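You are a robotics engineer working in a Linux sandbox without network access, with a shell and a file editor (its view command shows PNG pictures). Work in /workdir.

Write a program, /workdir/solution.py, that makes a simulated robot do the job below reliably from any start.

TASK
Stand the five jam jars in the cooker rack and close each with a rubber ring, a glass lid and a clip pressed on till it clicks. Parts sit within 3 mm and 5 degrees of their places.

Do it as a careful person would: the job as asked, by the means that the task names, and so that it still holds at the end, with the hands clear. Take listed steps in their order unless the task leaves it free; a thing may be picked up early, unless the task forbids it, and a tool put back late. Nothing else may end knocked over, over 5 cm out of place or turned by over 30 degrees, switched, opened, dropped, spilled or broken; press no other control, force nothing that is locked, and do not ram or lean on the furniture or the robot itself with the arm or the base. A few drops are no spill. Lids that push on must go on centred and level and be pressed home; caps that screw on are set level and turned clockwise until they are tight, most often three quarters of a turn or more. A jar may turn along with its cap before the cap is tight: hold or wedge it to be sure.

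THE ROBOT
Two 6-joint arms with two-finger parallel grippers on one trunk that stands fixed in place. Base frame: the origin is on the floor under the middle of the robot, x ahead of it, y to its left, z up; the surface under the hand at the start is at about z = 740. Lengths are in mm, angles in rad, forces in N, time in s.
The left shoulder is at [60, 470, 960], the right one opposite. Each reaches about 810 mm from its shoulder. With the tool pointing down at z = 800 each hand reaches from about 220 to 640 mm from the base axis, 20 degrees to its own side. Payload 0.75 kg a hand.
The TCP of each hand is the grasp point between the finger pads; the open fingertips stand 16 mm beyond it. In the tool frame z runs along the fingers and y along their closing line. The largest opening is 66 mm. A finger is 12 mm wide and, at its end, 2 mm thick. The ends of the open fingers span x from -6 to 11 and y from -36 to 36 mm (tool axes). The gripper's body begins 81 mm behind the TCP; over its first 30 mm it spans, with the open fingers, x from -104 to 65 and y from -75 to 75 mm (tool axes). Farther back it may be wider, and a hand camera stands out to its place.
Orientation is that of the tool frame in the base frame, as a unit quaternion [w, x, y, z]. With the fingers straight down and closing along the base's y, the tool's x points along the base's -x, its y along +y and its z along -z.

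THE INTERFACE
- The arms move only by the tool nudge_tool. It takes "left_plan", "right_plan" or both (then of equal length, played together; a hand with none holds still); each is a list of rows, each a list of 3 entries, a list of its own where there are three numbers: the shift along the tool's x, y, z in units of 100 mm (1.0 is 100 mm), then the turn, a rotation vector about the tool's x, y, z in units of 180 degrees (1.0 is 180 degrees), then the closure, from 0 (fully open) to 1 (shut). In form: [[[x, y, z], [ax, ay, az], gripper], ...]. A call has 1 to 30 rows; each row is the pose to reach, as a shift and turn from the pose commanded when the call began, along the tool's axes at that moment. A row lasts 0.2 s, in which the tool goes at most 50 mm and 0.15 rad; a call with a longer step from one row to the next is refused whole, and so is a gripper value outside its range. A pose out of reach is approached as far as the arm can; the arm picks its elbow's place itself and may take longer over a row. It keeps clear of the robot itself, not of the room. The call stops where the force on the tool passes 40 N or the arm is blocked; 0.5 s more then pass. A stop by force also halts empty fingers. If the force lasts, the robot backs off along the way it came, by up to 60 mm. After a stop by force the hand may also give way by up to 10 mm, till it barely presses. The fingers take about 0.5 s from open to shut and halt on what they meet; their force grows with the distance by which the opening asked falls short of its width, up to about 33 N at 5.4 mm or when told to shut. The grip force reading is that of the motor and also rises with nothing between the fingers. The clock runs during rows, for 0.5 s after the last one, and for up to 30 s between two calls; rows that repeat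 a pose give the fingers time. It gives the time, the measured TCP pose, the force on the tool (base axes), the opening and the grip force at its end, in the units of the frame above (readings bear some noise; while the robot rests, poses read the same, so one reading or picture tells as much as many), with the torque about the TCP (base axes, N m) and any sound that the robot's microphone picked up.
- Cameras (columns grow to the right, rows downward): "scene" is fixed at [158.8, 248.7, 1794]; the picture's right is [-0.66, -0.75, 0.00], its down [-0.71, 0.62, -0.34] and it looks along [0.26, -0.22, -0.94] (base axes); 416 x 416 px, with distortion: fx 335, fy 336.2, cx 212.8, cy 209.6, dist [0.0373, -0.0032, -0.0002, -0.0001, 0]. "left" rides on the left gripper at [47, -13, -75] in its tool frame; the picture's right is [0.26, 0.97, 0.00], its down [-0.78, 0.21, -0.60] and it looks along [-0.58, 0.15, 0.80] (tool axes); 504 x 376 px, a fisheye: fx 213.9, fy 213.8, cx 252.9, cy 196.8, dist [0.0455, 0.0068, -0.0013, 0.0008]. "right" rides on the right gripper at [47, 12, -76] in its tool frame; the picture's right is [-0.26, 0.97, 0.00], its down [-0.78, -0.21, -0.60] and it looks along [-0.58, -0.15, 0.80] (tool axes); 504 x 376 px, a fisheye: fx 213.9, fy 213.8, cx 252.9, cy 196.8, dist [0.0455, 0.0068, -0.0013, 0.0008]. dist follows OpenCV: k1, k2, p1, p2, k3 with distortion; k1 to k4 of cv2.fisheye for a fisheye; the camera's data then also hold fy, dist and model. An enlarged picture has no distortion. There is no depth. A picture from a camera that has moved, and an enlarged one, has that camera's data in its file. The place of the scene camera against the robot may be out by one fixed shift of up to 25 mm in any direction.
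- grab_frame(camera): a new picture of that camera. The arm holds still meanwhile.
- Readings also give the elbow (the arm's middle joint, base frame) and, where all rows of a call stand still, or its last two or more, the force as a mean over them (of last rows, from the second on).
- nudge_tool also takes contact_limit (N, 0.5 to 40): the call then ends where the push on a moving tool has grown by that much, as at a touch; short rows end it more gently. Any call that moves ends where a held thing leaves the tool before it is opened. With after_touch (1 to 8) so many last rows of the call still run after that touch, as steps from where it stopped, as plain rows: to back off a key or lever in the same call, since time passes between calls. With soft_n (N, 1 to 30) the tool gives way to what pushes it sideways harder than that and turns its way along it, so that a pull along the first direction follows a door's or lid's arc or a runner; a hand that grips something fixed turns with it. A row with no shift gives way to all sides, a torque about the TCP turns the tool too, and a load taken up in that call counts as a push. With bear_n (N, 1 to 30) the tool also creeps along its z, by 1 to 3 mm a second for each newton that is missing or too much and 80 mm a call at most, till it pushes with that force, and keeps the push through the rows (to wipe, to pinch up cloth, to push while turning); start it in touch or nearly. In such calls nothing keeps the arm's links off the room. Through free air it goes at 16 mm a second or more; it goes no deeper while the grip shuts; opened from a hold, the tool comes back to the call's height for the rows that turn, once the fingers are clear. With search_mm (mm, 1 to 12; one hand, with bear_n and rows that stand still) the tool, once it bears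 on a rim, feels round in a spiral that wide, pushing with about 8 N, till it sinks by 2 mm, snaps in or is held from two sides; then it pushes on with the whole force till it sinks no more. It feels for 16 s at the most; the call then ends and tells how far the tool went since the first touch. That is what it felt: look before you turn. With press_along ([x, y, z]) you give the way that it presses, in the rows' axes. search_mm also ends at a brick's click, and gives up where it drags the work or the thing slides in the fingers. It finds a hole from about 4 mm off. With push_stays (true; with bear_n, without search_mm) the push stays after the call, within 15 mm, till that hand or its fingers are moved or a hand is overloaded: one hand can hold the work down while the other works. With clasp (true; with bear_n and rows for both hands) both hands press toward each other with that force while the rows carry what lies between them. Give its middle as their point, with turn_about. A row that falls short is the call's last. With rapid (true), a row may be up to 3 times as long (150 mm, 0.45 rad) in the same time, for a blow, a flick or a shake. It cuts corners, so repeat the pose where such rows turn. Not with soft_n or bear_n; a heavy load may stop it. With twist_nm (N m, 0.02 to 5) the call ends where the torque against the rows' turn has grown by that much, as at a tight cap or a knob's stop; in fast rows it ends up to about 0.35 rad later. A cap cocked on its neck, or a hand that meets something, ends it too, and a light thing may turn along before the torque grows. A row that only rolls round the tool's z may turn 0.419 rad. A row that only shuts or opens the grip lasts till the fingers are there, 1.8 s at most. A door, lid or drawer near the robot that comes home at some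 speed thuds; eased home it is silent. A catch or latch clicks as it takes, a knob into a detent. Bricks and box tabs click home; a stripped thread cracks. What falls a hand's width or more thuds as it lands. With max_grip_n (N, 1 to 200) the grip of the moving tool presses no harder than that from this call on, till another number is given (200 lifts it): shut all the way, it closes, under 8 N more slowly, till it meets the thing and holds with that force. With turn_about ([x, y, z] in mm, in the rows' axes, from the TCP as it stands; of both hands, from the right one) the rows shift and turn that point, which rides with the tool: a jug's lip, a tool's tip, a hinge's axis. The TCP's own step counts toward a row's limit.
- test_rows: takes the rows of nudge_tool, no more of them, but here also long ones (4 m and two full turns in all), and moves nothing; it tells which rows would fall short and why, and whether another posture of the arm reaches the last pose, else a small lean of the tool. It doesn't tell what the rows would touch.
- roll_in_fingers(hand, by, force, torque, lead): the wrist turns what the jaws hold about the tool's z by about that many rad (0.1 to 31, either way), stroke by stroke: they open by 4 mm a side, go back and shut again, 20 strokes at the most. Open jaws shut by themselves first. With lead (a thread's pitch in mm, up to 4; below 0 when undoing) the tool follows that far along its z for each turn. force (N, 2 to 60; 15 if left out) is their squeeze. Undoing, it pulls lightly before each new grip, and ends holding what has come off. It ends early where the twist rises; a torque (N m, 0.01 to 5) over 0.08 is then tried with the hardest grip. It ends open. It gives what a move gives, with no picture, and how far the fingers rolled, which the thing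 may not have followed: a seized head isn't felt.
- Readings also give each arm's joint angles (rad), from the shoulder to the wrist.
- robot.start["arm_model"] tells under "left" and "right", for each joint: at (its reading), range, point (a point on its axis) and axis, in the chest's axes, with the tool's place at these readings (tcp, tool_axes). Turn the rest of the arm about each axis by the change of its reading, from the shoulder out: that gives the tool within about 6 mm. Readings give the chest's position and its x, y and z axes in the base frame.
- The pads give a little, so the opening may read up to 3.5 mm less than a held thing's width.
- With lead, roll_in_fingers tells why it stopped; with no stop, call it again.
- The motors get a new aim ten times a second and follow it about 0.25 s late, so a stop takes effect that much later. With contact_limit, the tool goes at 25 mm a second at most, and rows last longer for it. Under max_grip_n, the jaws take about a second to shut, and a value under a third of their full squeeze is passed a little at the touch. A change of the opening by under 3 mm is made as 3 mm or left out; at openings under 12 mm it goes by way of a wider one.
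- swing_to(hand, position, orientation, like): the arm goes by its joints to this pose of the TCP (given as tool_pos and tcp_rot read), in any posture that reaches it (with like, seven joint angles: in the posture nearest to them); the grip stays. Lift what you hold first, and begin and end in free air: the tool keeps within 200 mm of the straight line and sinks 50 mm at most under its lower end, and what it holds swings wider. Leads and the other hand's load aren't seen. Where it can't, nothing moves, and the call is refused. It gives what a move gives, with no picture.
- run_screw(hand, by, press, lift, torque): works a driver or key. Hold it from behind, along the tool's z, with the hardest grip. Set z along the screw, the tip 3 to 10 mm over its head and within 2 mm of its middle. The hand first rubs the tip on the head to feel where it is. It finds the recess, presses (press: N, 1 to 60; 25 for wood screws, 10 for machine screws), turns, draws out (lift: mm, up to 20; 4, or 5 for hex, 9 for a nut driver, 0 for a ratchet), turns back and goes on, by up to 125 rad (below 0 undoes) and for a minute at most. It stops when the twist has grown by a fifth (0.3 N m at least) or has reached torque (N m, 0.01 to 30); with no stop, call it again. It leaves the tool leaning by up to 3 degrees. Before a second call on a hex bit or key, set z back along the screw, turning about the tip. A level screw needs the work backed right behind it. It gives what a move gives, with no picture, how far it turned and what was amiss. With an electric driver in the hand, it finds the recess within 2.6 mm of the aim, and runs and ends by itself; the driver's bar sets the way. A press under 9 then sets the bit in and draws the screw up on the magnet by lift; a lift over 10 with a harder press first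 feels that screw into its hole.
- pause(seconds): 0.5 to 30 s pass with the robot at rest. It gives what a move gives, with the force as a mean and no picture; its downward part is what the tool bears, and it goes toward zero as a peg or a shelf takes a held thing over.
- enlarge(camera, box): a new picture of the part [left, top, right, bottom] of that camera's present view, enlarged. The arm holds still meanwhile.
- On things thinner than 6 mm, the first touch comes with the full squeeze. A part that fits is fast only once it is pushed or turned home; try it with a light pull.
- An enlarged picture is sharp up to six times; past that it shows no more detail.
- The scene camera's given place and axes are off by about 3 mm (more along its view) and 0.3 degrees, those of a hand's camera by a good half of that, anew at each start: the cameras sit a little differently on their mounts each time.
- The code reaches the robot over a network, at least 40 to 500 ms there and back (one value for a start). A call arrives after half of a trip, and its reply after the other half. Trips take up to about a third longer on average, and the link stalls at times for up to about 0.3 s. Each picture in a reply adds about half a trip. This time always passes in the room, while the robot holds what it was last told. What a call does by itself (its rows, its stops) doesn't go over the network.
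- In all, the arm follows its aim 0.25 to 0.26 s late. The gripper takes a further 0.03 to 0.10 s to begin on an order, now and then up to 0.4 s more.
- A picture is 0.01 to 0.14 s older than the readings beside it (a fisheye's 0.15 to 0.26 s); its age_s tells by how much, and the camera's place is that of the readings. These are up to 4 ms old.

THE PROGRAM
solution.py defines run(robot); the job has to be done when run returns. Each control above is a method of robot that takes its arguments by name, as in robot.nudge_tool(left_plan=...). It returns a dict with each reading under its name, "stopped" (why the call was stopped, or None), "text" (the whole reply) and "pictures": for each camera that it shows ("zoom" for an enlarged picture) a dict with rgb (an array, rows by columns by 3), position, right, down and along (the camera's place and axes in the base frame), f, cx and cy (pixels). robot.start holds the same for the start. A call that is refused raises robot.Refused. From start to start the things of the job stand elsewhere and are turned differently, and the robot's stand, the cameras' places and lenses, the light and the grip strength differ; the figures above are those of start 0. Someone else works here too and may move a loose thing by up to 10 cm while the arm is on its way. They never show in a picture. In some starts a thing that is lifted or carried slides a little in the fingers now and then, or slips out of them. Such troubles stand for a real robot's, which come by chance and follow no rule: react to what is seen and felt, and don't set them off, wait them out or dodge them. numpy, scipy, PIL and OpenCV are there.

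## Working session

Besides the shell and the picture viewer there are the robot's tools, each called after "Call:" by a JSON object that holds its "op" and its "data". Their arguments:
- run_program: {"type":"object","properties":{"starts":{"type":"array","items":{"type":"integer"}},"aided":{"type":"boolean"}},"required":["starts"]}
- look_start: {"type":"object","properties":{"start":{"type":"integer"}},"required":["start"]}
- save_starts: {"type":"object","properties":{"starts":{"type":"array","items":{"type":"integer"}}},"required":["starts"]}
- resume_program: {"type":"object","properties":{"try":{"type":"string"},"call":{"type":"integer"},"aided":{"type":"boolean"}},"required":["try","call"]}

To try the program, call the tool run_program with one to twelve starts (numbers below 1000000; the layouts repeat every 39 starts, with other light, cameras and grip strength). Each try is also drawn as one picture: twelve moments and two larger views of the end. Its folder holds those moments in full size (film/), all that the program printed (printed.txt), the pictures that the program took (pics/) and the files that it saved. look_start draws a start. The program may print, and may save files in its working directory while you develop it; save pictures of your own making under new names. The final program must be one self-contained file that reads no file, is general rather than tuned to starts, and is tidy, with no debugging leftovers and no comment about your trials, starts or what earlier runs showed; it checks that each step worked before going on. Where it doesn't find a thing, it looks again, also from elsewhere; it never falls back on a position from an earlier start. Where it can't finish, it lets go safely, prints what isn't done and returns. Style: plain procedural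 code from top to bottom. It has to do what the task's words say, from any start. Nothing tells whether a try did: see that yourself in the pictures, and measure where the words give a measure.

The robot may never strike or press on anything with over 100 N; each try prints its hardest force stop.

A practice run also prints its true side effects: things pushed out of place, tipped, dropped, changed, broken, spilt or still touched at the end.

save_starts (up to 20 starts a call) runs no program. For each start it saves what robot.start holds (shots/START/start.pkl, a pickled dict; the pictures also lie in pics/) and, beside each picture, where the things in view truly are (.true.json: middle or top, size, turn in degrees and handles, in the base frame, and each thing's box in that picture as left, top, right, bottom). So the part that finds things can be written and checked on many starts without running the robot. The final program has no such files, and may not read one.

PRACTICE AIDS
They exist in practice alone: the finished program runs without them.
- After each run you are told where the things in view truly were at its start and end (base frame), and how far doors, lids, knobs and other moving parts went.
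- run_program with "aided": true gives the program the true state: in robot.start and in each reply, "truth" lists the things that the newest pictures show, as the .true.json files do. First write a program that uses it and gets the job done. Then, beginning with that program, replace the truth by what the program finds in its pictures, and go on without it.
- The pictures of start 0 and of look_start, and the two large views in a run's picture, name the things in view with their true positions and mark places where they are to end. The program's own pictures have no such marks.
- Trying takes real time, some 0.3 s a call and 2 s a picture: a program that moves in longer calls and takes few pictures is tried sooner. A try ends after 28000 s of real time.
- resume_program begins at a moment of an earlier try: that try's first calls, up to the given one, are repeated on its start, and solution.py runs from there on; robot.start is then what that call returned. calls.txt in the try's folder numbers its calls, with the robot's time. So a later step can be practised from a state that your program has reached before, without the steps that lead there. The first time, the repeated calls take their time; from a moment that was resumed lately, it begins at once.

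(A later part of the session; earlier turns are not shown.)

```bash
cd /workdir && cat src/d_world.py src/e_plan.py
```

```text
# ---------------------------------------------------------------- what lies where

KINDS = ("jar", "ring", "lid", "clip")
SEAT = {"socket": PLATE, "jar": PLATE, "ring": PLATE + FLANGE, "lid": PLATE + FLANGE + 2, "clip": PLATE + FLANGE + 13.4}
STACK_TOP = (SOCKET_TOP, PLATE + 66, PLATE + 66, PLATE + 73, PLATE + 76)
ARCH_TOP = PLATE + 87
RING_STAND = TABLE + 20.0
OVERHEAD = 895.0
CELL = 5.0
CELLS = plan_grid(np.array([550.0, 100.0, TABLE]), 800, CELL)
NOWHERE = np.zeros(CELLS.shape[:2], bool)
MAP = {"bare": NOWHERE.copy(), "board": NOWHERE, "height": 0.0 * NOWHERE, "room": 0.0 * NOWHERE, "stands": []}
PARTS = []
STACKS = []


def cell_of(points):
    return tuple(np.moveaxis(np.clip(np.round((points - CELLS[0, 0])[..., :2] / CELL).astype(int), 0, len(CELLS) - 1), -1, 0))


def is_on_the_board(part):
    return part["kind"] == "ring" and abs(part["pose"][0][2] - RING_STAND) < 6 and apart(part["pose"][0], RACK["centre"]) > PLATE_RADIUS + 15


def map_large_things():
    """Give a height to what hides much of the table: the rings' board is low, the card behind the rack rises steeply."""
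    solid = cv2.morphologyEx(np.uint8(~MAP["bare"]), cv2.MORPH_OPEN, cv2.getStructuringElement(cv2.MORPH_ELLIPSE, (15, 15)))
    labels = cv2.connectedComponents(solid)[1]
    MAP["stands"] = [part["pose"][0] for part in PARTS if is_on_the_board(part)] or MAP["stands"]
    from_stands = np.min([apart(CELLS, place) for place in MAP["stands"]], 0, initial=np.inf)
    board = (solid > 0) & ((from_stands < 120) | MAP["board"]) & np.isin(labels, [labels[cell_of(place)] for place in MAP["stands"]])
    ahead = CELLS - RACK["centre"]
    card = (solid > 0) & ~board & (ahead[..., 0] > 125) & (abs(ahead[..., 1]) < 380)
    rise = np.minimum(3 * CELL * cv2.distanceTransform(solid, cv2.DIST_L2, 5), 260)
    MAP["height"] = np.maximum(cv2.dilate(card * (TABLE + rise), np.ones((5, 5))), board * (TABLE + 10))
    MAP["room"] = CELL * cv2.distanceTransform(1 - solid, cv2.DIST_L2, 5)
    MAP["board"] = board


def board_has_moved():
    return (MAP["bare"] & (cv2.erode(np.uint8(MAP["board"]), np.ones((3, 3))) > 0)).sum() > 10


def middle_of(part):
    return placed(part["pose"], MIDDLE[part["kind"]])


def remember(kind, pose, quality, seated=False, misfits=0):
    """Note a part, how surely it was seen, whether it sits in its place, and how often it would not go on."""
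    PARTS.append(dict(kind=kind, pose=pose, quality=quality, seated=seated, misfits=misfits))


def forget(part):
    PARTS[:] = [other for other in PARTS if other is not part]


def known(kind):
    """The poses of all parts of a kind that have been noted or are in a stack."""
    return ([part["pose"] for part in PARTS if part["kind"] == kind]
            + [(at_height(stack["place"], SEAT[kind]), rot_z(stack["tab"])) for stack in STACKS if stack["done"] > KINDS.index(kind)])


def is_known(view, kind, pose):
    """Whether a sighting lies in line with a part that is known already."""
    ray = (pose[0] - view["place"]) / np.linalg.norm(pose[0] - view["place"])
    return any(np.linalg.norm(np.cross(other[0] - pose[0], ray)) < 15 for other in known(kind))


def parts_at(stack):
    return [part for part in PARTS if apart(part["pose"][0], stack["place"]) < 35]


def reopen(stack, seated):
    """Count the top part of a stack as loose again."""
    kind = KINDS[stack["done"] - 1]
    stack.update(done=stack["done"] - 1, tries=0, reopened=stack["reopened"] + [kind])
    remember(kind, (at_height(stack["place"], SEAT[kind]), rot_z(stack["tab"])), 2.0, seated)


def rack_cylinders(done):
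    """Upright cylinders round the rack's handles and its stacks with so many parts each, as rows of x, y, radius and top."""
    rows = [(*place[:2], 15, PLATE + 35) for place in on_rack(HANDLES)]
    rows += [(*stack["place"][:2], 29.5, STACK_TOP[count]) for stack, count in zip(STACKS, done)]
    return rows + [(*stack["place"][:2], 18, ARCH_TOP) for stack, count in zip(STACKS, done) if count == len(KINDS)]


def obstacles(without=None):
    """Cylinders round all that stands on the rack and the table, without those at a given place."""
    rows = rack_cylinders([stack["done"] for stack in STACKS]) + [(*place[:2], 27, RING_STAND + 3) for place in MAP["stands"]]
    for part in PARTS:
        points = placed(part["pose"], outline_of(part["kind"], 12)[0])
        rows.append((*middle_of(part)[:2], apart(points, middle_of(part)).max(), points[:, 2].max()))
    return np.array([row for row in np.array(rows) if without is None or apart(row, without) > 10])


def ground_under(points):
    return np.maximum(MAP["height"][cell_of(points)], np.where(apart(points, RACK["centre"]) < PLATE_RADIUS + 3, PLATE, TABLE))


def is_grounded(pose):
    return pose[0][2] < ground_under(pose[0]) + 5


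def hand_points(gap):
    """Points on the fingers and on the gripper's body, in the tool frame."""
    rail = [(x, y, -81) for x in (-25, 25) for y in np.linspace(-75, 75, 7)]
    camera = [(x, y, z) for x, z in ((45, -75), (65, -75), (65, -111), (55, -150)) for y in (-38, -13, 13, 38)]
    block = [(x, y, z) for x, z in ((-55, -81), (-80, -81), (-104, -81), (-104, -111), (-55, -150)) for y in (-30, 0, 30)]
    return np.vstack([finger_points(gap), rail, camera, block])


def clearance(poses, points, cylinders):
    """For each of many tool poses, the least distance of the tool's points from the things on the table."""
    world = poses[0][:, None] + points @ undone(poses[1])
    ground = ground_under(world)
    least = world[..., 2] - ground + 25 * ((ground < RING_STAND) & (world[..., 2] > ground - 3))
    for cylinder in cylinders[apart(cylinders[:, None], poses[0]).min(1) < 220]:
        least = np.minimum(least, np.maximum(apart(world, cylinder) - cylinder[2], world[..., 2] - cylinder[3]))
    return least.min(1)


def overhead(hand, pose):
    """The pose lifted over all that stands on the table, and drawn in a little where the arm is stretched."""
    rise = np.maximum(OVERHEAD - pose[0][..., 2:], 0)
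    outward = (pose[0] - HAND * pose[1][..., 2] - shoulder(hand)) * [1, 1, 0]
    reach = np.linalg.norm(outward, axis=-1, keepdims=True)
    return pose[0] + rise * (UP - np.clip((reach - 540) / 300, 0, 0.15) * outward / reach), pose[1]


def travel(robot, hand, goal, like=None):
    """Rise, swing over everything and come down to a pose; False if the move was stopped."""
    arm = ARM[hand]
    if true_pose(hand)[0][2] < OVERHEAD - 15 and not follow(robot, hand, [overhead(hand, true_pose(hand))], 20):
        return False
    end = joints_to_reach(hand, overhead(hand, goal), joints_to_reach(hand, goal) if like is None else like)
    points = np.vstack([hand_points(66), arm["load"]])
    for rise in np.arange(0, 0.65, 0.1):
        middle = (arm["q"] + end) / 2 + rise * np.array([0, -1, 0.5, 0, 0, 0])
        path = np.vstack([np.linspace(arm["q"], middle, 12), np.linspace(middle, end, 12)])
        room = clearance(tool_at(hand, path.T, arm["faults"]), points, obstacles())
        if room.min() > min(40, room[0] - 3, room[-1] - 3):
            break
    if (rise > 0 and not swing(robot, hand, middle)) or not swing(robot, hand, end):
        return False
    return goal[0][2] > OVERHEAD or follow(robot, hand, [goal], 20)


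def park(robot, hand):
    pose = np.array([260.0, -560.0 * SIDE[hand], 1010.0]), aim(-0.3 * SIDE[hand], 0.1)
    for _ in range(2):
        if not ARM[hand]["parked"]:
            ARM[hand]["parked"] = travel(robot, hand, pose) if STACKS else swing(robot, hand, joints_to_reach(hand, pose))
    return ARM[hand]["parked"]


def make_way_for(robot, hand):
    return park(robot, "left" if hand == "right" else "right")


def look_over(robot, centre, swivel=0.0, aside=0.0, distance=330):
    """A picture of a patch of the table from high above, or from a little aside; None where neither hand gets one."""
    for hand in sorted(SIDE, key=lambda hand: apart(centre, shoulder(hand))):
        pose = vantage(hand, centre + aside, distance, swivel, lean=0.15 if centre[0] < 700 else 0.5, high=0.5)
        if pose is not None and pose[0][2] > OVERHEAD - 15 and make_way_for(robot, hand) and travel(robot, hand, pose):
            return look(robot, hand, circle(centre + 10 * UP, 145))
    return None


def note_parts(view, centre):
    """Add the loose parts that a picture shows; of two sightings at one place the better one counts."""
    for kind, height in (("jar", TABLE), ("lid", TABLE), ("clip", TABLE), ("ring", RING_STAND), ("ring", TABLE)):
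        for quality, pose in spot(view, kind, at_height(centre, height), 170, 6):
            if kind == "ring":
                if (height == TABLE) != (is_table(colours_at(view, circle(pose[0], 8))).mean() > 0.5):
                    continue
                pose = tab_turned(view, pose) or pose
            rivals = [other for other in PARTS if apart(middle_of(other), middle_of(dict(kind=kind, pose=pose))) < 45]
            if (quality > (0.7 if kind == "clip" else 0.6) and apart(pose[0], RACK["centre"]) > PLATE_RADIUS + 15
                    and all(quality > other["quality"] for other in rivals) and (rivals or not is_known(view, kind, pose))):
                for rival in rivals:
                    forget(rival)
                remember(kind, pose, quality)


def note_stray_ring(robot, view, centre):
    """Where a picture shows a ring that is not known, look at it from two more sides and note how it lies."""
    rough, cover = ring_by_colour([view], at_height(centre, TABLE + 45), 160)
    say("stray", cover, rough and rough[0])  #dev
    if cover > 0.3 and MAP["height"][cell_of(rough[0])] < TABLE + 60:
        views = [look_over(robot, at_height(rough[0], TABLE), aside=60 * flat(angle)) for angle in (1.2, -1.2)]
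        pose = locate_ring([*filter(None, views), view], (rough[0], np.eye(3)))
        if pose is not None:
            remember("ring", pose, 1.5)


def sight(robot, hand, kind, near):
    """The pose of a part from an enlarged picture, or None if it is not about where it should be."""
    points = [circle(placed(near, MIDDLE[kind]) + side * HEIGHT[kind] / 2 * UP, 52) for side in (-1, 1)]
    return locate(look(robot, hand, np.vstack(points), 2), kind, near)


def note_upset_part(robot, view, centre, kind):
    """Enlarge what looks like a jar or a clip and belongs to nothing known, and note how it lies."""
    for place in blobs(view, kind, centre, 170)[:6]:
        taken = [middle_of(part) for part in PARTS] + [at_height(stack["place"], PLATE + 30) for stack in STACKS if stack["done"]]
        on_table = MAP["height"][cell_of(place)] < TABLE + 60 and (kind == "jar" or apart(place, RACK["centre"]) > PLATE_RADIUS + 12)
        if missing(kind) > 0 and on_table and all(apart(place, other) > 38 for other in taken):
            pose = sight(robot, view["hand"], kind, (at_height(place, TABLE), np.eye(3)))
            if pose is not None and all(apart(placed(pose, MIDDLE[kind]), other) > 38 for other in taken):
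                remember(kind, pose, 1.5)


def missing(kind):
    """How many parts of a kind are neither in the rack nor seen."""
    return len(STACKS) - len(known(kind))


def patches(shift=0.0):
    """Middles of overlapping patches that cover the table, in an order that keeps the way short."""
    return [np.array([x + shift, y + shift, TABLE]) for k, y in enumerate(range(630, -451, -180)) for x in (330, 520, 710)[::1 - k % 2 * 2]]


def survey(robot, centres, swivel=0.0, wanted=()):
    """Look over these patches, or only till no part of the wanted kinds is missing."""
    for centre in centres:
        if wanted and all(missing(kind) <= 0 for kind in wanted):
            break
        view = look_over(robot, centre, swivel)
        if view is not None:
            MAP["bare"] |= is_table(sample(log_colours(view, 1.5), project(view, CELLS))) & (apart(CELLS, centre) < 260)
            for kind in UPSETS:
                if kind in wanted:
                    note_upset_part(robot, view, centre, kind)
            if "ring" in wanted and missing("ring") > 0:
                note_stray_ring(robot, view, centre)
            note_parts(view, centre)
            if wanted:
                drop_false_parts()


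def drop_false_parts():
    """Forget what lies on the card, and the weakest sightings where there are too many."""
    PARTS[:] = sorted((part for part in PARTS if part["quality"] > 1 or MAP["height"][cell_of(part["pose"][0])] < TABLE + 20), key=lambda part: part["quality"])
    for part in PARTS[:]:
        if missing(part["kind"]) < 0:
            forget(part)


def follow_rack(view):
    """Shift the rack and its stacks to where a picture from above shows its holes, if that is elsewhere."""
    match = match_holes(view, RACK["centre"], 150, RACK["yaw"] + np.radians(np.arange(-36, 36, 4)))
    if match is None:
        return
    holes, seen = match[0] - match[0].mean(0), match[1] - match[1].mean(0)
    yaw = np.arctan2(np.cross(holes, seen)[:, 2].sum(), (holes * seen).sum())
    centre = (match[1] - match[0] @ rot_z(yaw).T).mean(0)
    say("rack seen", centre - RACK["centre"], np.degrees(wrap(yaw - RACK["yaw"])))  #dev
    if apart(centre, RACK["centre"]) + 76 * abs(wrap(yaw - RACK["yaw"])) > 3:
        for stack in STACKS:
            stack.update(place=centre + rot_z(yaw - RACK["yaw"]) @ (stack["place"] - RACK["centre"]), tab=stack["tab"] + yaw - RACK["yaw"])
        RACK.update(centre=centre, yaw=yaw)




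# ---------------------------------------------------------------- choosing a hand, a hold and a way

YAWS = np.radians(np.arange(0, 360, 15))
SUMS = (np.arange(24)[:, None] + np.arange(24)) % 24
LEANS = ((8, 0.3), (20, 0.0), (32, 0.2), (43, 0.6), (53, 1.5))
FINGERTIP = np.array([[-1.35, 0, 16], [9, 0, 16]])
HOVER = 45.0
RELAY_COST = 3.0
GRAZING = 30.0
ASTRIDE = np.array([7.0, 0, 0]), rot_y(-np.pi / 2)
TIPPED = {kind: [(height * UP, rot_y(side * angle)) for side in (-1, 1)] for kind, height, angle in (("lid", 42, 2.0), ("clip", 14, 0.9))}
TAB_HOLD = 26.4
RING_DROP = 6.0
ONE_TURN = np.where(YAWS == 0, 0, np.inf)
FAILED_GRIPS = []


def lowest_tip(pose):
    return placed(pose, FINGERTIP)[:, 2].min()


def tips_at(point, axes):
    """The tool pose with these axes whose fingertips stand on both sides of a point and reach down to its height."""
    place = point - axes @ [3.85 - 4.1 * np.clip(axes[2, 0] / 0.48, -1, 1), 0, 16]
    return place + (point[2] - lowest_tip((place, axes))) * UP, axes


def new_hold(pose, gap, widths, cost, pinch=None):
    """A tool pose in a part's frame, the opening before and on the part, the cost by turn about the part, and any point pinched."""
    return dict(pose=pose, gap=gap, widths=widths, cost=cost + 0 * YAWS, pinch=pinch)


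def by_the_tab(azimuth, lean, depth, cost):
    """A hold on the edges of a ring's tab, at its root, where it is widest; the inner corners reach this far below it."""
    axes = aim(azimuth, np.radians(lean))
    corner, higher = finger_points(0)[[0, 4] if azimuth else [2, 6]] @ axes.T
    overhang = max(0, (corner[0] - higher[0]) / (higher[2] - corner[2])) * (depth + 2)
    return new_hold((np.array([TAB_HOLD + overhang, 0, -depth]) - corner, axes), 32, (8, 15.5), cost + ONE_TURN)


def pinches(point, wall, widths, cost):
    """Holds on a wall that runs this way through a point; they serve to move a part, not to fit it."""
    return [new_hold(tips_at(point, aim(azimuth, np.radians(lean))), 17, widths, cost + extra, point)
            for azimuth in (wall, wall + np.pi) for lean, extra in LEANS + ((48, 1.0), (60, 2.0), (67, 2.5))]


def holds_of(kind):
    """Glass is taken across from any side. A ring stays round only when held by its tab. A clip is fitted by its legs."""
    if kind == "ring":
        holds = [by_the_tab(np.pi, lean, min(2.7, 8 - 10.35 * np.sin(np.radians(lean))), cost) for lean, cost in LEANS]
        holds += [by_the_tab(np.pi, 0, 2, 2.0)] + [by_the_tab(0.0, lean, 1, 2.0 + 5 * cost) for lean, cost in LEANS[:3]]
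        return holds + pinches(np.array([24.6, 0, -2]), np.pi / 2, (0.5, 10), np.where(np.cos(YAWS) < 0.8, 2.0, np.inf))
    if kind == "clip":
        axes = aim(0.0, np.radians(-40))
        holds = [new_hold((np.array([-6.0, 0, 6]) - axes @ FINGERTIP.mean(0), axes), 66, (58, 64), ONE_TURN)]
        for a, b in ((CLIP_LINE[k], CLIP_LINE[k + 1]) for k in (2, 4, 5, 6, 8)):
            holds += pinches(at_height((a + b) / 2, 7), heading(b - a), (0.5, 4), 0.3 + ONE_TURN)
        return holds
    return [new_hold(tips_at((48 if kind == "jar" else 2) * UP, aim(0.0, np.radians(lean))), 66, (52, 58), cost) for lean, cost in LEANS]


HOLDS = {kind: holds_of(kind) for kind in KINDS}


def tool_for(frames, hold):
    """The tool's pose on a part in this frame, or in each of many; on a part that leans, a pinch stays upright and goes deeper."""
    if hold["pinch"] is not None:
        axes, deeper = rot_z(heading(frames[1][..., 0])), np.minimum(10 * apart(frames[1][..., 2], 0 * UP), 3)
        frames = frames[0] + (frames[1] - axes) @ hold["pinch"] - deeper[..., None] * UP, axes
    return composed(frames, hold["pose"])


def reach_cost(hand, poses):
    """How awkward it is for the arm to come down to each pose; infinite where it cannot."""
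    q = joints_to_reach(hand, poses, rounds=2)
    margin = joint_margin(hand, q)
    for higher in (raised(poses, HOVER), overhead(hand, poses)) if margin.max() > 0 else ():
        there = joints_to_reach(hand, higher, q, rounds=2)
        margin = np.where((joint_margin(hand, there) > 0) & (abs(there - q)[[3, 5]].max(0) < 0.9), margin, -1)
    return np.where(margin > 0, 4.4 * np.exp(-margin / 0.08) + 0.3 * q[3] ** 2 + 0.03 * q[5] ** 2, np.inf)


def strain(holds, frames, cylinders):
    """Costs by hand, hold and frame of having the tool at a part that lies in each of these frames.

    Grazing something is a last resort, and a grip that has failed more than once gives way to others.
    """
    poses = [tool_for(frames, hold) for hold in holds]
    room = np.array([clearance(pose, hand_points(hold["gap"]), cylinders) - 2 for pose, hold in zip(poses, holds)])
    poses = tuple(np.concatenate(part) for part in zip(*poses))
    reach = np.array([reach_cost(hand, poses).reshape(room.shape) for hand in SIDE])
    failures = sum(np.exp(-((poses[0] - place) ** 2).sum(1) / 225 - ((poses[1] - axes) ** 2).sum((1, 2)) / 0.36) for place, axes in FAILED_GRIPS)
    reach += 5 * np.maximum(failures - np.ones(room.size), 0).reshape(room.shape)
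    if any(hold["gap"] < 66 for hold in holds):
        reach += 2.0 * (clearance(raised(poses, HOVER), finger_points(66), cylinders).reshape(room.shape) < 3)
    return reach + np.select([room > 0, room > -5], [4 * np.exp(-abs(room) / 5), GRAZING - 3 * room], np.inf)


def hover_over(pose):
    """The lowest of a few heights over a pose at which the fingers can be wide open."""
    heights = HOVER + np.arange(0, 80, 15)
    room = clearance((pose[0] + np.outer(heights, UP), pose[1]), finger_points(66), obstacles())
    return heights[np.argmax(np.r_[room[:-1], np.inf] > 3)]


def turned_round(pose, turns=YAWS):
    axes = pose[1] @ rot_z(turns)
    return pose[0] + 0 * axes[..., 0], axes


def seat_of(kind, stack):
    """The frames, by yaw, that a part may have on a stack."""
    return composed(turned_round((at_height(stack["place"], SEAT[kind]), np.eye(3))), ASTRIDE if kind == "clip" else LEVEL)


def tab_cost(angle):
    """The cost of a clip whose legs stand square to this angle from a ring's tab."""
    gap = np.degrees(np.arcsin(abs(np.cos(angle))))
    return np.where(gap < 32, np.inf, 0.5 * (gap < 48))


def seat_costs(kind, stack, holds):
    """Costs by hand, hold, the hold's turn about the part, and yaw of putting a part on a stack."""
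    cylinders, fitting = obstacles(stack["place"]), [hold for hold in holds if hold["pinch"] is None]
    costs = np.full((2, len(holds), 24, 24), np.inf)
    costs[:, :len(fitting)] = strain(fitting, seat_of(kind, stack), cylinders)[..., SUMS]
    if kind == "clip":
        costs += tab_cost(YAWS - stack["tab"])
    if kind == "ring":
        for_clip = strain(HOLDS["clip"][:1], seat_of("clip", stack), cylinders)[:, 0, SUMS] + tab_cost(YAWS)[:, None]
        for_clip = np.minimum(for_clip.min(1), 8).sum(0)
        costs += for_clip - for_clip.min()
    return costs


def pick_costs(part, cylinders):
    """Costs by hand, hold and turn of taking a part.

    A ring round a stand or a jar's neck leaves no room for a pinch, and one flat on the ground none for reaching under it.
    """
    holds, pose = HOLDS[part["kind"]], part["pose"]
    necks = MAP["stands"] + [stack["place"] for stack in STACKS if stack["done"] in (1, 2)]
    snug = part["kind"] == "ring" and any(apart(pose[0], neck) < 8 for neck in necks)
    barred = [(snug and hold["pinch"] is not None) or (is_grounded(pose) and lowest_tip(hold["pose"]) < -2.5) for hold in holds]
    frames = turned_round(raised(pose, np.clip(ground_under(pose[0]) - pose[0][2], 0, 5)))
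    return strain(holds, frames, cylinders) + [hold["cost"] + (np.inf if no else 0) for hold, no in zip(holds, barred)]


def free_spots():
    """Places on the bare table near the robot, well clear of everything."""
    spots, cylinders = CELLS[::4, ::4][MAP["room"][::4, ::4] > 44], np.vstack([obstacles(), (*RACK["centre"][:2], PLATE_RADIUS, PLATE)])
    spots = spots[((apart(spots[:, None], cylinders) - cylinders[:, 2]).min(1) > 46) & (spots[:, 0] < 620) & (abs(spots[:, 1]) < 540)]
    chosen = []
    for place in sorted(spots, key=lambda place: abs(place[1]) + 0.5 * abs(place[0] - 330)):
        if all(apart(place, other) > 25 + 2 * len(chosen) for other in chosen):
            chosen.append(place)
    return chosen


def variation(tries, shape):
    """Extra costs that differ from try to try, so that a move that keeps failing gives way to others."""
    return np.random.default_rng(tries).uniform(0, max(0, tries - 3), shape)


def cheapest(parts, picks, ends, tries=0):
    """The cheapest move of one of the parts to one of the ends, each given as (costs, frames, stack)."""
    totals = np.array(picks)[:, None] + np.array([costs.min(-1) for costs, _, _ in ends])
    totals += variation(tries, (len(parts), 1) + totals.shape[2:4] + (1,))
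    p, e, h, f, o = np.unravel_index(totals.argmin(), totals.shape)
    (costs, frames, stack), kind = ends[e], parts[p]["kind"]
    y = costs[h, f, o].argmin()
    return dict(cost=totals.min(), part=parts[p], kind=kind, hand=list(SIDE)[h], hold=HOLDS[kind][f], turn=YAWS[o],
                stack=stack, end=(frames[0][y], frames[1][y]))


def plan_move(parts, stack, directly=True):
    """The next move that brings one of the parts to a stack: directly, or to a place from where that goes well.

    Such a place is a free spot on the table or, for a ring, another open jar.
    """
    kind = parts[0]["kind"]
    holds = HOLDS[kind]
    picks = [pick_costs(part, obstacles(middle_of(part))) for part in parts]
    seat = seat_costs(kind, stack, holds)
    ends = [(seat if directly else seat + np.inf, seat_of(kind, stack), stack)]
    onward = (seat.min(-1) + [hold["cost"] for hold in holds])[..., None]
    if max(onward.min(), np.min(picks)) < np.inf and cheapest(parts, picks, ends)["cost"] > RELAY_COST + np.min(picks) + onward.min():
        relays = []
        for place in free_spots():
            lying, dropped = (turned_round((place + height * UP, np.eye(3))) for height in (0, RING_DROP))
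            there = strain(holds, lying, obstacles())[..., SUMS]
            relays.append((strain(holds, dropped, obstacles())[..., SUMS], there, dropped, None) if kind == "ring" else (there, there, lying, None))
        for jar in STACKS if kind == "ring" else ():
            if jar["done"] == 1 and jar is not stack and not parts_at(jar):
                there = seat_costs(kind, jar, holds)
                relays.append((there, there, seat_of(kind, jar), jar))
        for putting, taking, frames, jar in relays:
            worth = np.minimum((taking + onward).min((0, 1, 2)), onward.min() + 12)
            ends.append((putting + worth + RELAY_COST, frames, jar))
    move = cheapest(parts, picks, ends, stack["tries"])
    return move if move["cost"] < np.inf else None


def upset_holds(kind, upset):
    """Holds on a part that lies the wrong way: glass is taken across, a clip by the edges of its arch or a leg, whichever is up."""
    azimuths, gap, widths = np.radians([-30, 0, 30, 150, 180, 210]), 66, (42, 62)
    points = placed(upset, [57 * UP, 30 * UP, 13 * UP]) - 9 * UP if kind == "jar" else [2 * UP]
    if kind == "clip":
        azimuths, gap, widths = np.radians([60, 90, 120, 240, 270, 300]), 32, (0.5, 22)
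        points = placed(upset, [[12.5, 0, 7], [-18, 29.4, 7], [-18, -29.4, 7]]) - 7 * UP
        points = points[points[:, 2] > points[:, 2].max() - 2]
    return [new_hold(composed(inverted(upset), tips_at(point, aim(azimuth, lean))), gap, widths, 2 * abs(np.sin(2 * azimuth)))
            for point in points for azimuth in azimuths for lean in np.radians(np.arange(-50, 61, 10))]


def plan_righting(part, tries):
    """The move that rights a part on a free spot: a jar is stood up; a clip or a lid is tipped past its edge and let go.

    A jar that the arm cannot stand up at once is laid there, turned so that it can.
    """
    kind = part["kind"]
    turns = {"jar": np.array([0, -0.25, 0.25, -0.5, 0.5]), "lid": YAWS, "clip": YAWS[:1]}[kind]
    upset = max(UPSETS.get(kind, [LEVEL]), key=lambda upset: upset[1][2] @ part["pose"][1][2])
    holds, ends = upset_holds(kind, upset), []
    picks = strain(holds, turned_round(part["pose"], turns), obstacles(middle_of(part))) + 4 * abs(turns) * (kind == "jar")
    picks += [hold["cost"][:1] for hold in holds] + variation(tries, picks.shape[:2] + (1,))
    easiest = np.argsort(picks.min((0, 2)))[:66]
    holds, picks = [holds[k] for k in easiest], picks[:, easiest]
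    for place in free_spots():
        for righted in [composed(tipped, upset) for tipped in TIPPED[kind]] if kind in TIPPED else [LEVEL]:
            frames = composed(turned_round((place, np.eye(3))), righted)
            ends.append((strain(holds, frames, obstacles()), frames))
        if kind == "jar":
            frames = composed(turned_round((place, np.eye(3))), upset)
            costs = strain(holds, frames, obstacles())
            ends.append((costs + (costs + ends[-1][0].min(2, keepdims=True)).min((0, 1)) + RELAY_COST, frames))
    totals = np.array([picks[..., None] + costs[:, :, None] for costs, _ in ends])
    if not np.isfinite(totals).any():
        return None
    e, h, f, o, y = np.unravel_index(totals.argmin(), totals.shape)
    return dict(cost=totals.min(), part=part, kind=kind, hand=list(SIDE)[h], hold=holds[f], turn=turns[o], stack=None,
                end=turned_round((ends[e][1][0][y], ends[e][1][1][y]), -turns[o]))


def in_the_racks_lee(part):
    """Whether a part will be much harder to take once the rack is full."""
    empty, full = (np.array(rack_cylinders([count] * len(STACKS))) for count in (0, len(KINDS)))
    return pick_costs(part, full).min() > pick_costs(part, empty).min() + RELAY_COST
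```

```bash
cd /workdir && cat src/c_parts.py; cat src/dev.py; cat exp/ringdrop.py exp/full.py; cat lm.sh st2.sh
```

```text
# ---------------------------------------------------------------- the parts and how they look

HEIGHT = {"jar": 66.0, "ring": 2.0, "lid": 11.0, "clip": 14.0}
FLANGE = 60.0
CIRCLES = {"socket": [(27.0, 16), (28.2, 16)],
           "jar": [(22.2, 49), (28, 60), (17.4, 66), (19, 66), (20.4, 60), (28, 54.5)],
           "ring": [(28, 2), (21.2, 2)],
           "lid": [(27.9, 10), (21.4, 5), (26.8, 11), (27.9, 0)]}
JAR_CONES = [((19.8, 5.6), (22.2, 49)), ((21.7, 0), (25, 54.5)), ((28, 54.5), (28, 60)), ((19, 60), (19, 66))]
TAB_LINE = np.array([[27.1, 7, 2], [34.5, 5.5, 2], [36, 4, 2], [36, -4, 2], [34.5, -5.5, 2], [27.1, -7, 2]])
# A clip lying on its edge: x runs from the shoulders toward the arch, y from leg to leg.
CLIP_HALF = np.array([[-26.3, 31.6], [-21.75, 27.8], [-18.3, 29.4], [0, 29.4], [0, 21.8], [12.5, 9.0]])
CLIP_LINE = np.vstack([CLIP_HALF, CLIP_HALF[::-1] * [1, -1]])
MIDDLE = {"jar": 33 * UP, "ring": UP, "lid": 5 * UP, "clip": np.array([-7.0, 0, 7])}


def clip_standing_on(a, b):
    axes = rot_y(-np.pi / 2) @ rot_z(np.pi / 2 - heading(b - a))
    return at_height(-axes @ MIDDLE["clip"], 0.2 - axes[2, :2] @ a), axes


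# How a dropped part may come to rest over a point of the table: a jar on its side, a clip on any two outer corners.
UPSETS = {"jar": [(np.array([-33, 0, 21.6]), rot_y(1.457))],
          "clip": [clip_standing_on(*CLIP_LINE[[a, b]]) for a, b in ((11, 0), (0, 3), (3, 5), (5, 6))]}


def line_outline(corners, spacing):
    points, along = [], []
    for a, b in zip(corners[:-1], corners[1:]):
        length = np.linalg.norm(b - a)
        count = max(1, int(length / spacing))
        points += [a + (b - a) * (k + 1) / (count + 1) for k in range(count)]
        along += [(b - a) / length] * count
    return np.array(points), np.array(along)


def outline_of(kind, count=72):
    """Points on a part's edges, in its own frame, and the edges' directions there."""
    if kind == "clip":
        return line_outline(np.c_[CLIP_LINE, [HEIGHT["clip"]] * len(CLIP_LINE)], 1.2)
    return joined([round_outline(height * UP, radius, count)[:2] for radius, height in CIRCLES[kind]])


def solid_outline(kind, eye):
    """As outline_of, but with a ring's tab, and with all the edges of a clip's strip that face an eye at this place."""
    points, along = outline_of(kind, 240 if kind == "ring" else 72)
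    if kind == "ring":
        return joined([(points[points[:, 0] < 27], along[points[:, 0] < 27]), line_outline(TAB_LINE, 0.6)])
    if kind != "clip":
        return points, along
    across, middle = np.cross(along, UP), points - 7 * UP
    edges = [line_outline(np.array([[x, y, 0], [x, y, 14]]), 2.0) for x, y in CLIP_LINE]
    for side, level in ((-1, -1), (-1, 1), (1, -1), (1, 1)):
        shown = (side * ((eye - middle) * across).sum(1) > 0) | (level * (eye[2] - 7) > 0)
        edges.append(((middle + 0.4 * side * across + 7 * level * UP)[shown], along[shown]))
    return joined(edges)


def cone_outline(low, high, eye):
    """The edges that an eye beside it sees of a cone about the z axis between two circles, each a radius and a height."""
    edges = []
    for (radius, height), whole in ((low, eye[2] < low[1]), (high, eye[2] > high[1])):
        points, along, outward = round_outline(height * UP, radius, 48)
        shown = whole | (((eye - points) * outward).sum(1) > 0)
        edges.append((points[shown], along[shown]))
    for side in (-1, 1):
        outward = flat(heading(eye) + side * np.arccos(min(1, low[0] / apart(eye, 0 * UP))))
        edges.append(line_outline(np.array([radius * outward + height * UP for radius, height in (low, high)]), 1.5))
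    return joined(edges)


def is_upset(kind, pose):
    return kind in UPSETS and abs(pose[1][2, 2]) < 0.5


def fit_outline(view, outline, pose, spread, thin=False):
    """The pose, within about spread of the given one, at which the outline lies best on the picture's edges.

    With thin, the outline is a thin bright line. Also gives the share of the outline that was found.
    """
    image, spread = log_colours(view), np.asarray(spread, float)
    image[view["fingers"] > 0] = np.nan
    in_sight = sample(view["fingers"], project(view, placed(pose, outline[0]))[None])[0] != 1
    points, along = (part[in_sight] for part in outline)
    if len(points) < 15:
        return pose, 0.0
    trials = np.random.default_rng(1).uniform(-1, 1, (2500, 6))
    trials[0] = 0
    total, rows = np.zeros(6), np.arange(len(points))[:, None]
    for scale in (1, 0.6, 0.35, 0.2, 0.1, 0.05, 0.025):
        pixels, normals = outline_pixels(view, placed(pose, points), along @ pose[1].T, 0 * along)
        slope = np.stack([((project(view, placed(moved(pose, 0.01 * move), points)) - pixels) * normals).sum(1) * 100
                          for move in np.diag(spread * scale)], 1)
        shifts = slope @ trials.T
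        reach = int(min(abs(shifts).max(), 150)) + 8
        values = sample(image, pixels[:, None] + normals[:, None] * np.arange(-reach, reach + 0.1, 0.5)[None, :, None])
        if thin:
            side = int(round(1.6 * view["f"] / np.linalg.norm(pose[0] - view["place"]) + 2))
            grey = values.mean(2)
            strength = np.clip(grey - np.maximum(np.roll(grey, side, 1), np.roll(grey, -side, 1)), 0, None)
        else:
            strength = np.linalg.norm(np.roll(values, 2, 1) - np.roll(values, -2, 1), axis=2) / 1.7
        strength = np.nan_to_num(strength / (strength + 0.08)).astype(np.float32)
        smooth = cv2.GaussianBlur(strength, (0, 0), sigmaX=max(0.7, shifts.std() / 4), sigmaY=1e-3)
        scores = smooth[rows, np.clip(np.round(2 * (shifts + reach)).astype(int), 0, 4 * reach)].mean(0)
        scores -= 0.004 * ((total + trials * scale) ** 2 * (spread > 0)).sum(1)
        best = trials[np.argsort(-scores)[:5]].mean(0) * scale
        pose, total = moved(pose, best * spread), total + best
    return pose, float((strength[:, 2 * reach - 1:2 * reach + 2].max(1) > 0.4).mean())


def fit_part(view, kind, pose, spread, within=LEVEL):
    """As fit_outline, for a part; the spread holds for the frame in which the part has the pose within."""
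    eye = (view["place"] - pose[0]) @ pose[1]
    lying = kind == "jar" and is_upset(kind, pose)
    points, along = joined([cone_outline(*cone, eye) for cone in JAR_CONES]) if lying else solid_outline(kind, eye)
    frame, quality = fit_outline(view, (placed(within, points), along @ within[1].T), composed(pose, inverted(within)), spread)
    return composed(frame, within), quality


def edge_directions(plan):
    """For each cell, how clearly an edge runs there and which way, as a vector at twice its normal's angle."""
    gx, gy = (np.nan_to_num(cv2.Sobel(plan, cv2.CV_32F, k, 1 - k) / 8).reshape(plan.shape[:2] + (-1,)) for k in (0, 1))
    xx, yy, xy = (cv2.GaussianBlur(g.mean(2), (0, 0), 0.8) for g in (gx * gx, gy * gy, gx * gy))
    return np.stack([xx - yy, 2 * xy]) / (xx + yy + 0.035 ** 2)


def outline_match(directions, points, along, grain):
    """How well the edges agree with the outline, for each place of its origin."""
    middle = int(44 / grain)
    kernels = np.zeros((2, 2 * middle + 1, 2 * middle + 1), np.float32)
    cells = tuple(np.round(points[:, :2].T / grain).astype(int) + middle)
    np.add.at(kernels[0], cells, along[:, 1] ** 2 - along[:, 0] ** 2)
    np.add.at(kernels[1], cells, -2 * along[:, 0] * along[:, 1])
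    return sum(cv2.filter2D(d, -1, k, borderType=cv2.BORDER_CONSTANT) for d, k in zip(directions, kernels)) / len(points)


def colours_at(view, points):
    """The colours at those of the points that are in sight; black if most are hidden."""
    image = log_colours({"rgb": view.get("plain", view["rgb"])})
    colours = sample(np.where(view["fingers"][..., None] > 0, np.nan, image), project(view, points)[None])[0]
    in_sight = np.isfinite(colours[:, 0])
    return colours[in_sight] if in_sight.mean() > 0.4 else np.zeros((1, 3))


def rubber_share(view, pose):
    return is_rubber(colours_at(view, placed(pose, circle(2 * UP, 24.6)))).mean()


def has_colour(view, kind, pose):
    """Whether jam is red, rubber orange and a lid pale green where this part would be; glare turns them white."""
    if kind == "jar":
        colours = colours_at(view, placed(pose, np.vstack([circle(49 * UP, r) for r in (10, 15, 20)])))
        return is_jam(colours).mean() > 0.15 and np.mean(is_jam(colours) | (colours.mean(1) > 4.9)) > 0.8
    if kind == "ring":
        return rubber_share(view, pose) > 0.6
    if kind == "lid":
        colours = colours_at(view, placed(pose, np.vstack([circle(10 * UP, r) for r in (8, 16, 23)])))
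        red, green, blue = np.median(colours, 0)
        if pose[0][2] > PLATE + 30:
            return red - green < 0.1
        around = colours_at(view, placed(pose, circle(5 * UP, 37)))
        glaring = np.percentile(colours, 10) > 5.4 and is_table(around).mean() > 0.7
        stands_out = green > np.percentile(around[:, 1], 30) + 0.25 or is_sunk(pose[0])
        return glaring or (-0.21 < red - green < -0.03 and green - blue < 0.15 and stands_out)
    return True


def tab_turned(view, pose):
    """A ring's pose, turned so that its x axis points along the tab, or None if no tab shows."""
    outward = circle(0 * UP, 1, 180)
    ring, *beyond = sample(log_colours(view), project(view, placed(pose, [2 * UP + r * outward for r in (25, 30.5, 32, 33.5)])))
    unlike = np.mean(beyond, 0) - ring
    alike = np.nan_to_num(np.clip(1 - np.linalg.norm(unlike - 0.5 * unlike.mean(1, keepdims=True), axis=1) / 0.25, 0, 1))
    left, tab, right = (np.mean([np.roll(alike, k + side) for k in range(-3, 4)], 0) for side in (-11, 0, 11))
    fit = tab - np.maximum(left, right)
    pose, quality = fit_outline(view, line_outline(TAB_LINE, 0.6), (pose[0], pose[1] @ rot_z(heading(outward[fit.argmax()]))), [0, 0, 0, 0, 0, 0.08])
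    return pose if quality > 0.5 and fit.max() > 0.2 else None


def spot(view, kind, near, within, most=4):
    """Parts of a kind that rest at about near's height within this distance: (quality, pose), the best first."""
    grain, found = 1.3, []
    grid = plan_grid(near, within + 36, grain)
    pixel_size = np.linalg.norm(near - view["place"]) / view["f"]
    points, along = outline_of(kind)
    if kind == "clip":
        grey = log_colours(view, 0.6).mean(2)
        ridges = cv2.morphologyEx(grey, cv2.MORPH_TOPHAT, np.ones((int(1.2 / pixel_size) * 2 + 3,) * 2))
        plan = sample(cv2.GaussianBlur(ridges, (0, 0), 0.7 / pixel_size), project(view, grid + HEIGHT[kind] * UP))
        directions, yaws = edge_directions(plan), np.radians(np.arange(0, 360, 6))
        scores = np.array([outline_match(directions, points @ rot_z(yaw).T, along @ rot_z(yaw).T, grain) for yaw in yaws])
    else:
        image, yaws = log_colours(view, max(0.8, 0.5 / pixel_size)), [0.0]
        scores = np.mean([outline_match(edge_directions(sample(image, project(view, grid + points[k, 2] * UP))),
                                        points[k:k + 72], along[k:k + 72], grain) for k in (0, 72)], 0)[None]
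    best = scores.max(0) * (np.linalg.norm(grid - near, axis=2) < within)
    peaks = np.argwhere((best == cv2.dilate(best, np.ones((13, 13)))) & (best > 0.22))
    for cell in map(tuple, peaks[np.argsort(-best[tuple(peaks.T)])][:3 * most]):
        pose = grid[cell], rot_z(yaws[scores[(slice(None),) + cell].argmax()])
        if len(found) < most and has_colour(view, kind, pose) and all(apart(pose[0], other[0]) > 30 for _, other in found):
            pose, quality = fit_outline(view, (points, along), pose, [2.5, 2.5, 0, 0, 0, 0.09 * (kind == "clip")], kind == "clip")
            if quality > 0.5:
                found.append((quality, pose))
    return sorted(found, key=lambda entry: -entry[0])


def orange_in(view):
    """Where a picture shows rubber that belongs to none of the known rings."""
    orange = np.float32(is_rubber(log_colours(view)))
    for pose in known("ring"):
        for line in [circle(UP, radius) for radius in (21, 25, 29)] + [TAB_LINE]:
            cv2.polylines(orange, [project(view, placed(pose, line)).clip(-9999, 9999).astype(np.int32)], True, 0,
                          int(6 * view["f"] / np.linalg.norm(pose[0] - view["place"])) + 1)
    return cv2.GaussianBlur(orange, (0, 0), 1.0)


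def ring_by_colour(views, near, within):
    """The rough pose of a ring that lies or leans any way about here, and how well it covers the rubber in the pictures."""
    masks, rng = [orange_in(view) for view in views], np.random.default_rng(2)

    def orange(points):
        return np.mean([np.nan_to_num(sample(mask, project(view, points))) for mask, view in zip(masks, views)], 0)

    def cover(tries, step):
        axes = undone(Rotation.from_rotvec(tries[:, 3:]).as_matrix())
        on, off = (orange(tries[:, None, :3] + np.vstack([circle(UP, 21.2 + s, 20), circle(UP, 28 - s, 21)]) @ axes) for s in (step, -step))
        return (on - off).mean(1) - 0.02 * np.maximum(apart(tries, near) - within, 0)

    points = near + rng.uniform(-1, 1, (600, 600, 3)) * [within + 25, within + 25, 50]
    points = points[(orange(points) > 0.6) & (points[..., 2] > TABLE - 5)]
    if len(points) < 10:
        return None, 0.0
    tilts = rot_z(rng.uniform(0, 2 * np.pi, 20000))[:, :, 0] * 1.5 * rng.uniform(0, 1, (20000, 1)) ** 1.5
    tries = np.c_[rng.choice(points, 20000) - Rotation.from_rotvec(tilts).apply(rng.choice(circle(UP, 24.6), 20000)), tilts]
    for step in (3.4, 3.4, 3.4, 2.7, 2, 1.5, 1.2, 1, 0.8):
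        best = tries[np.argsort(-cover(tries, step))[:60]]
        across = rng.normal(0, 0.5, (3000, 1)) * (rng.choice(best, 3000) - rng.choice(best, 3000))
        tries = np.vstack([best, np.repeat(best, 50, 0) + across + step * rng.normal(0, [0.3, 0.3, 0.5, 0.02, 0.02, 0], (3000, 6))])
    return (best[0, :3], turn(best[0, 3:])), cover(best[:1], 3)[0]


def locate_ring(views, near):
    """The pose of a ring within a finger's length of a pose, or None. A tilt looks much like its mirror image, so both are tried."""
    rough, cover = ring_by_colour(views, near[0], 25)
    if cover < 0.3:
        return None
    fits = []
    for view in views:
        ray = (view["place"] - rough[0]) / np.linalg.norm(view["place"] - rough[0])
        mirrored = 2 * (rough[1][:, 2] @ ray) * ray - rough[1][:, 2]
        for place, normal in ((rough[0], rough[1][:, 2]), (rough[0], mirrored), (rough[0], UP), (near[0], UP)):
            start = place, rot_z(heading(normal)) @ rot_y(np.arctan(apart(normal, 0 * UP) / normal[2]))
            pose = fit_outline(view, outline_of("ring"), start, [3, 3, 3] + [0.1 * (normal is not UP)] * 2 + [0])[0]
            quality = np.mean([fit_outline(other, outline_of("ring"), pose, [1, 1, 1, 0, 0, 0])[1] for other in views])
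            fits.append((quality + 0.05 * (normal is UP) + 0.1 * (pose[1][:, 2] @ near[1][:, 2] - 1), pose))
    quality, pose = max(fits, key=lambda fit: fit[0])
    note(views[0], "sight", "ring", pose, quality, (near[0], rot_z(heading(pose[1][:, 0])))); say("   cover", cover, "tilt", np.degrees(np.arccos(pose[1][2, 2])))  #dev
    if quality < 0.5 or is_known(views[0], "ring", pose):
        return None
    pose = pose[0], pose[1] @ rot_z(heading(near[1][:, 0] @ pose[1]))
    return next(filter(None, (tab_turned(view, pose) for view in views)), pose)


def blobs(view, kind, centre, within):
    """The middles of patches of jam or, for a clip that shows its broad side, of narrow patches on the table; the clearest first."""
    grid = plan_grid(at_height(centre, TABLE + 24), within + 40, 2.0)
    colours = sample(log_colours(view), project(view, grid))
    mask = np.float32(is_jam(colours)) if kind == "jar" else cv2.morphologyEx(np.float32(~is_table(colours)), cv2.MORPH_TOPHAT, np.ones((13, 13)))
    density = cv2.GaussianBlur(mask, (0, 0), 7)
    peaks = (density == cv2.dilate(density, np.ones((21, 21)))) & (density > 0.12) & (apart(grid, centre) < within)
    return grid[peaks][np.argsort(-density[peaks])]


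def fit_upset(view, kind, near):
    """The pose and quality of the best fit of a part that has fallen over about here, on the table or across the rack's sockets."""
    pose, quality = fit_part(view, kind, near, [4, 4, 4, 0.1, 0.1, 0])
    fits = [(pose, (quality + 0.05) * is_upset(kind, near))]
    for place in blobs(view, kind, placed(near, MIDDLE[kind]), 45)[:2]:
        ground = at_height(place, SOCKET_TOP - 3 if apart(place, RACK["centre"]) < PLATE_RADIUS else TABLE)
        rough = [(*fit_part(view, kind, composed((ground, rot_z(yaw)), upset), [14, 14, 0, 0, 0, 0.2], upset), upset)
                 for upset in UPSETS[kind] for yaw in np.radians(np.arange(0, 360, 20))]
        for pose, _, upset in sorted(rough, key=lambda fit: -fit[1])[:6]:
            tilted, quality = fit_part(view, kind, pose, [6, 6, 10, 0, 0.3, 0.1], upset)
            fits += [fit_part(view, kind, pose, [3, 3, 2, 0, 0.03, 0.05], upset), (tilted, quality - 0.05)]
    return max(fits, key=lambda fit: fit[1])


def fit_upright(view, kind, near):
    """The pose and quality of the best fit of a part about here; it counts as level unless a tilt fits clearly better."""
    starts = [(near[0], rot_z(heading(near[1][:, 0])))] + [pose for _, pose in spot(view, kind, near[0], 22, 1)]
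    pose, quality = max((fit_part(view, kind, start, [2.5, 2.5, 2, 0, 0, 0.05 * (kind == "clip")]) for start in starts), key=lambda fit: fit[1])
    for start in (pose, near) if near[1][2, 2] < 0.999 else (pose,):
        tilted, better = fit_part(view, kind, start, [4, 4, 4, 0.2, 0.2, 0])
        if better > quality + 0.1:
            pose, quality = tilted, better
    return pose, quality * has_colour(view, kind, pose)


def locate(view, kind, near):
    """The pose of a part that lies about here, or None."""
    if kind == "ring":
        return locate_ring([view], near)
    if kind == "lid" and is_sunk(near[0]):
        view = vivid(view)
    pose, quality = fit_upright(view, kind, near if near[1][2, 2] > 0.87 else (at_height(placed(near, MIDDLE[kind]), TABLE), np.eye(3)))
    if kind in UPSETS and quality < 0.72:
        upset, better = fit_upset(view, kind, near)
        note(view, "upset", kind, upset, better, near)  #dev
        if better > max(quality + 0.1, 0.66 if kind == "clip" else 0.6):
            return upset
    note(view, "sight", kind, pose, quality, (near[0], near[1] if kind == "clip" else np.eye(3)))  #dev
    if quality < (0.72 if kind == "clip" else 0.55) or is_known(view, kind, pose):
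        return None
    return pose if kind == "clip" else (pose[0], pose[1] @ rot_z(heading(near[1][:, 0] @ pose[1])))


# ---- development only
import pickle, sys, time, traceback
np.set_printoptions(precision=1, suppress=True, linewidth=220)
LOG=[]; OUT=open('out.txt','w'); NCALL=[0]; CAP=[1200]
def say(*a):
    print(f'[{NCALL[0]}]',*[round(float(x),2) if isinstance(x,(float,np.floating)) else x for x in a],file=OUT); OUT.flush()
class Spy:
    def __init__(s,r): s.r=r; s.start=r.start; s.Refused=r.Refused; s.truth=r.start.get('truth')
    def __getattr__(s,n):
        f=getattr(s.r,n)
        def g(**kw):
            if NCALL[0]>CAP[0]: raise RuntimeError('cap')
            rep=f(**kw); NCALL[0]+=1
            if 'left_tool_pos' in rep and n!='enlarge': LOG.append(dict(n=n,call=NCALL[0],hands=[h for h in SIDE if h+'_plan' in kw or kw.get('hand')==h],rep={k:v for k,v in rep.items() if k not in ('pictures','truth','text')}))
            if 'truth' in rep: s.truth=rep['truth']
            if rep.get('stopped'): say('STOP',rep['stopped'][:200])
            for l in rep['text'].split('\n'):
                if any(w in l for w in ('sound','click','thud','heard','short','reach','slid')) and l!='heard: snap': say('TEXT',l[:200])
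            return rep
        return g
_send=send
def send(robot,hand,poses,closures=None,**o):
    n=len(LOG); r=_send(robot,hand,poses,closures,**o); LOG[-1]['cmd']=[joints_for(hand,p,ARM[hand]['q']) for p in poses]; LOG[-1]['hand']=hand; LOG[-1]['q']=ARM[hand]['q']; LOG[-1]['tag']=TAG[0]; return r
def keep(name='state'):
    A={h:dict(a,views=[]) for h,a in ARM.items()}
    pickle.dump((A,RACK,PARTS,STACKS,MAP,NCALL[0]),open(f'{name}_{NCALL[0]}.pkl','wb')); say('kept',name)
def restore(robot,path):
    a,r,p,st,m,n=pickle.load(open(path,'rb')); ARM.update(a); [x.setdefault('balance',np.ones(3)) for x in ARM.values()]; RACK.update(r); NCALL[0]=n; PARTS[:]=p; STACKS[:]=st; MAP.update(m); [s.update(reopened=s.get("reopened") if isinstance(s.get("reopened"),list) else []) for s in STACKS]; MAP["stands"]=m.get("stands") or [q["pose"][0] for q in p if q["pose"][0][2]>750 and q["pose"][0][2]<770]; [(q.setdefault('misfits',0),q.setdefault('seated',False)) for q in PARTS]
VIEWS=[]
_look=look
def look(robot,hand,points,margin=8):
    v=_look(robot,hand,points,margin); v['call']=NCALL[0]; v['tag']=TAG[0]; v['mount']=ARM[hand]['mount']; v['gap']=ARM[hand]['gap']; v['rack']=dict(RACK); v['tool']=tool_of(v,hand); VIEWS.append(v); return v
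TAG=['']
def truth(robot,name): return [t for t in robot.start['truth'] if t['name']==name]
job=run
def run(robot):
    robot=Spy(robot); t0=time.time()
    try: main(robot)
    except Exception: say(traceback.format_exc()); print('EXC')
    keep('end'); say('real',time.time()-t0,'cpu',time.process_time())
    say('DONE',[s['done'] for s in STACKS]); [v.update(fingers=v['fingers'].astype(np.uint8)) for v in VIEWS]; pickle.dump(VIEWS,open('views.pkl','wb')); pickle.dump(LOG,open('log.pkl','wb'))
def note(view,what,kind,pose,quality,expected):
    view.setdefault('fits',[]).append((kind,pose)); view.setdefault('notes',[]).append((what,kind,pose,quality,expected)); say(' ',what,kind,round(quality,2),pose[0]-expected[0],'deg',np.degrees(turn_vector(pose[1]@expected[1].T)))
def resume(robot,run):
    import glob
    f=sorted(glob.glob(f'/workdir/runs/{run}/state_*.pkl'),key=lambda f:int(f.split('_')[-1][:-4]))
    for p in f:
        a=pickle.load(open(p,'rb'))[0]
        if all(np.linalg.norm(a[h]['read'][0]-robot.start[h+'_tool_pos'])<4 for h in SIDE): restore(robot,p); return say('resumed',p)
    raise RuntimeError('no state')
run0=run
# test of the recovery: the fingers open once or twice per kind somewhere on the way
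CAP[0]=1700
RNG=np.random.default_rng(); PLAN={}; PENDING=[None]
_carry=carry_out; _swing=swing; _follow=follow
def carry_out(robot,move):
    k=move['kind']; PLAN[k][0]+=1; PENDING[0]=RNG.choice(['rise','swing','swing','swing','down']) if PLAN[k][0] in PLAN[k][1] else None
    r=_carry(robot,move); PENDING[0]=None; return r
def drop(robot,hand,way):
    say('INJECT',PENDING[0],true_pose(hand)[0]); PENDING[0]=None; s=ARM[hand]['sent']; c=max(0,1-(ARM[hand]['gap']+9)/66)
    send(robot,hand,[(s[0]+way*k,s[1]) for k in (1,2,3,3,3)],[c]*5); set_gap(robot,hand,0); return False
def swing(robot,hand,q):
    if len(ARM[hand]['load']) and PENDING[0]=='swing':
        q0=ARM[hand]['q']; f=RNG.uniform(0,.9); _swing(robot,hand,q0+f*(q-q0)); d=tool_at(hand,q)[0]-ARM[hand]['read'][0]
        return drop(robot,hand,d/np.linalg.norm(d)*min(20,np.linalg.norm(d)/3)*[1,1,0])
    r=_swing(robot,hand,q)
    if len(ARM[hand]['load']) and PENDING[0]=='down': return drop(robot,hand,-5*UP)
    return r
def follow(robot,hand,goals,step=35.,touching=False):
    r=_follow(robot,hand,goals,step,touching)
    if len(ARM[hand]['load']) and PENDING[0]=='rise': return drop(robot,hand,RNG.uniform(3,14)*UP)
    return r
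def main(robot):
    for k,n in DROPS.items(): PLAN[k]=[0,set(RNG.choice(np.arange(1,6),n,replace=False))]
    job(robot)
DROPS=dict(jar=0,ring=3,lid=0,clip=0); UPTO=2

def fill_rack(robot):
    for _ in range(2):
        while unfinished := [stack for stack in STACKS if stack["done"] < UPTO and stack["tries"] < MOST_TRIES]:
            work_on(robot, min(unfinished, key=precedence))
        for stack in STACKS: stack["tries"] = 0
def run(robot):
    import io,contextlib
    with contextlib.redirect_stdout(io.StringIO()): run0(robot)
main=job
#!/bin/bash
# lm.sh 040_start165 from to : compact log
awk -v a=$2 -v b=$3 '{n=substr($1,2)+0} n>=a && n<=b' runs/$1/out.txt | grep -vE "rack seen|  cover|under |^\[[0-9]*\] +held|TEXT" | sed -E 's/ +/ /g; s/\[ /[/g; s/DIG (.*) \{.place.: array\((.*)\), .done.: ([0-9]).*/DIG \1 stack \2 done \3/' | cut -c1-${4:-125}
#!/bin/bash
for d in runs/$1_start*; do echo -n "== ${d:5} "; grep -E "REGRIP|DIG|INJECT|NOT GRIP|STOP|NO MOVE|down False|Error|DONE|BOARD|GONE" $d/out.txt | sed 's/REGRIP.*/RG/; s/DIG \([a-z]*\).*/DIG-\1/; s/NOT GRIPPED.*/NG/; s/INJECT \([a-z]*\).*/I/; s/STOP.*held thing.*/SLIP/; s/STOP.*force.*/FORCE/; s/down False.*/DF/; s/NO MOVE \([a-z]*\).*/NM-\1/; s/^\[\([0-9]*\)\] /\1:/' | tr '\n' ' ' | cut -c1-700; echo; done
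```

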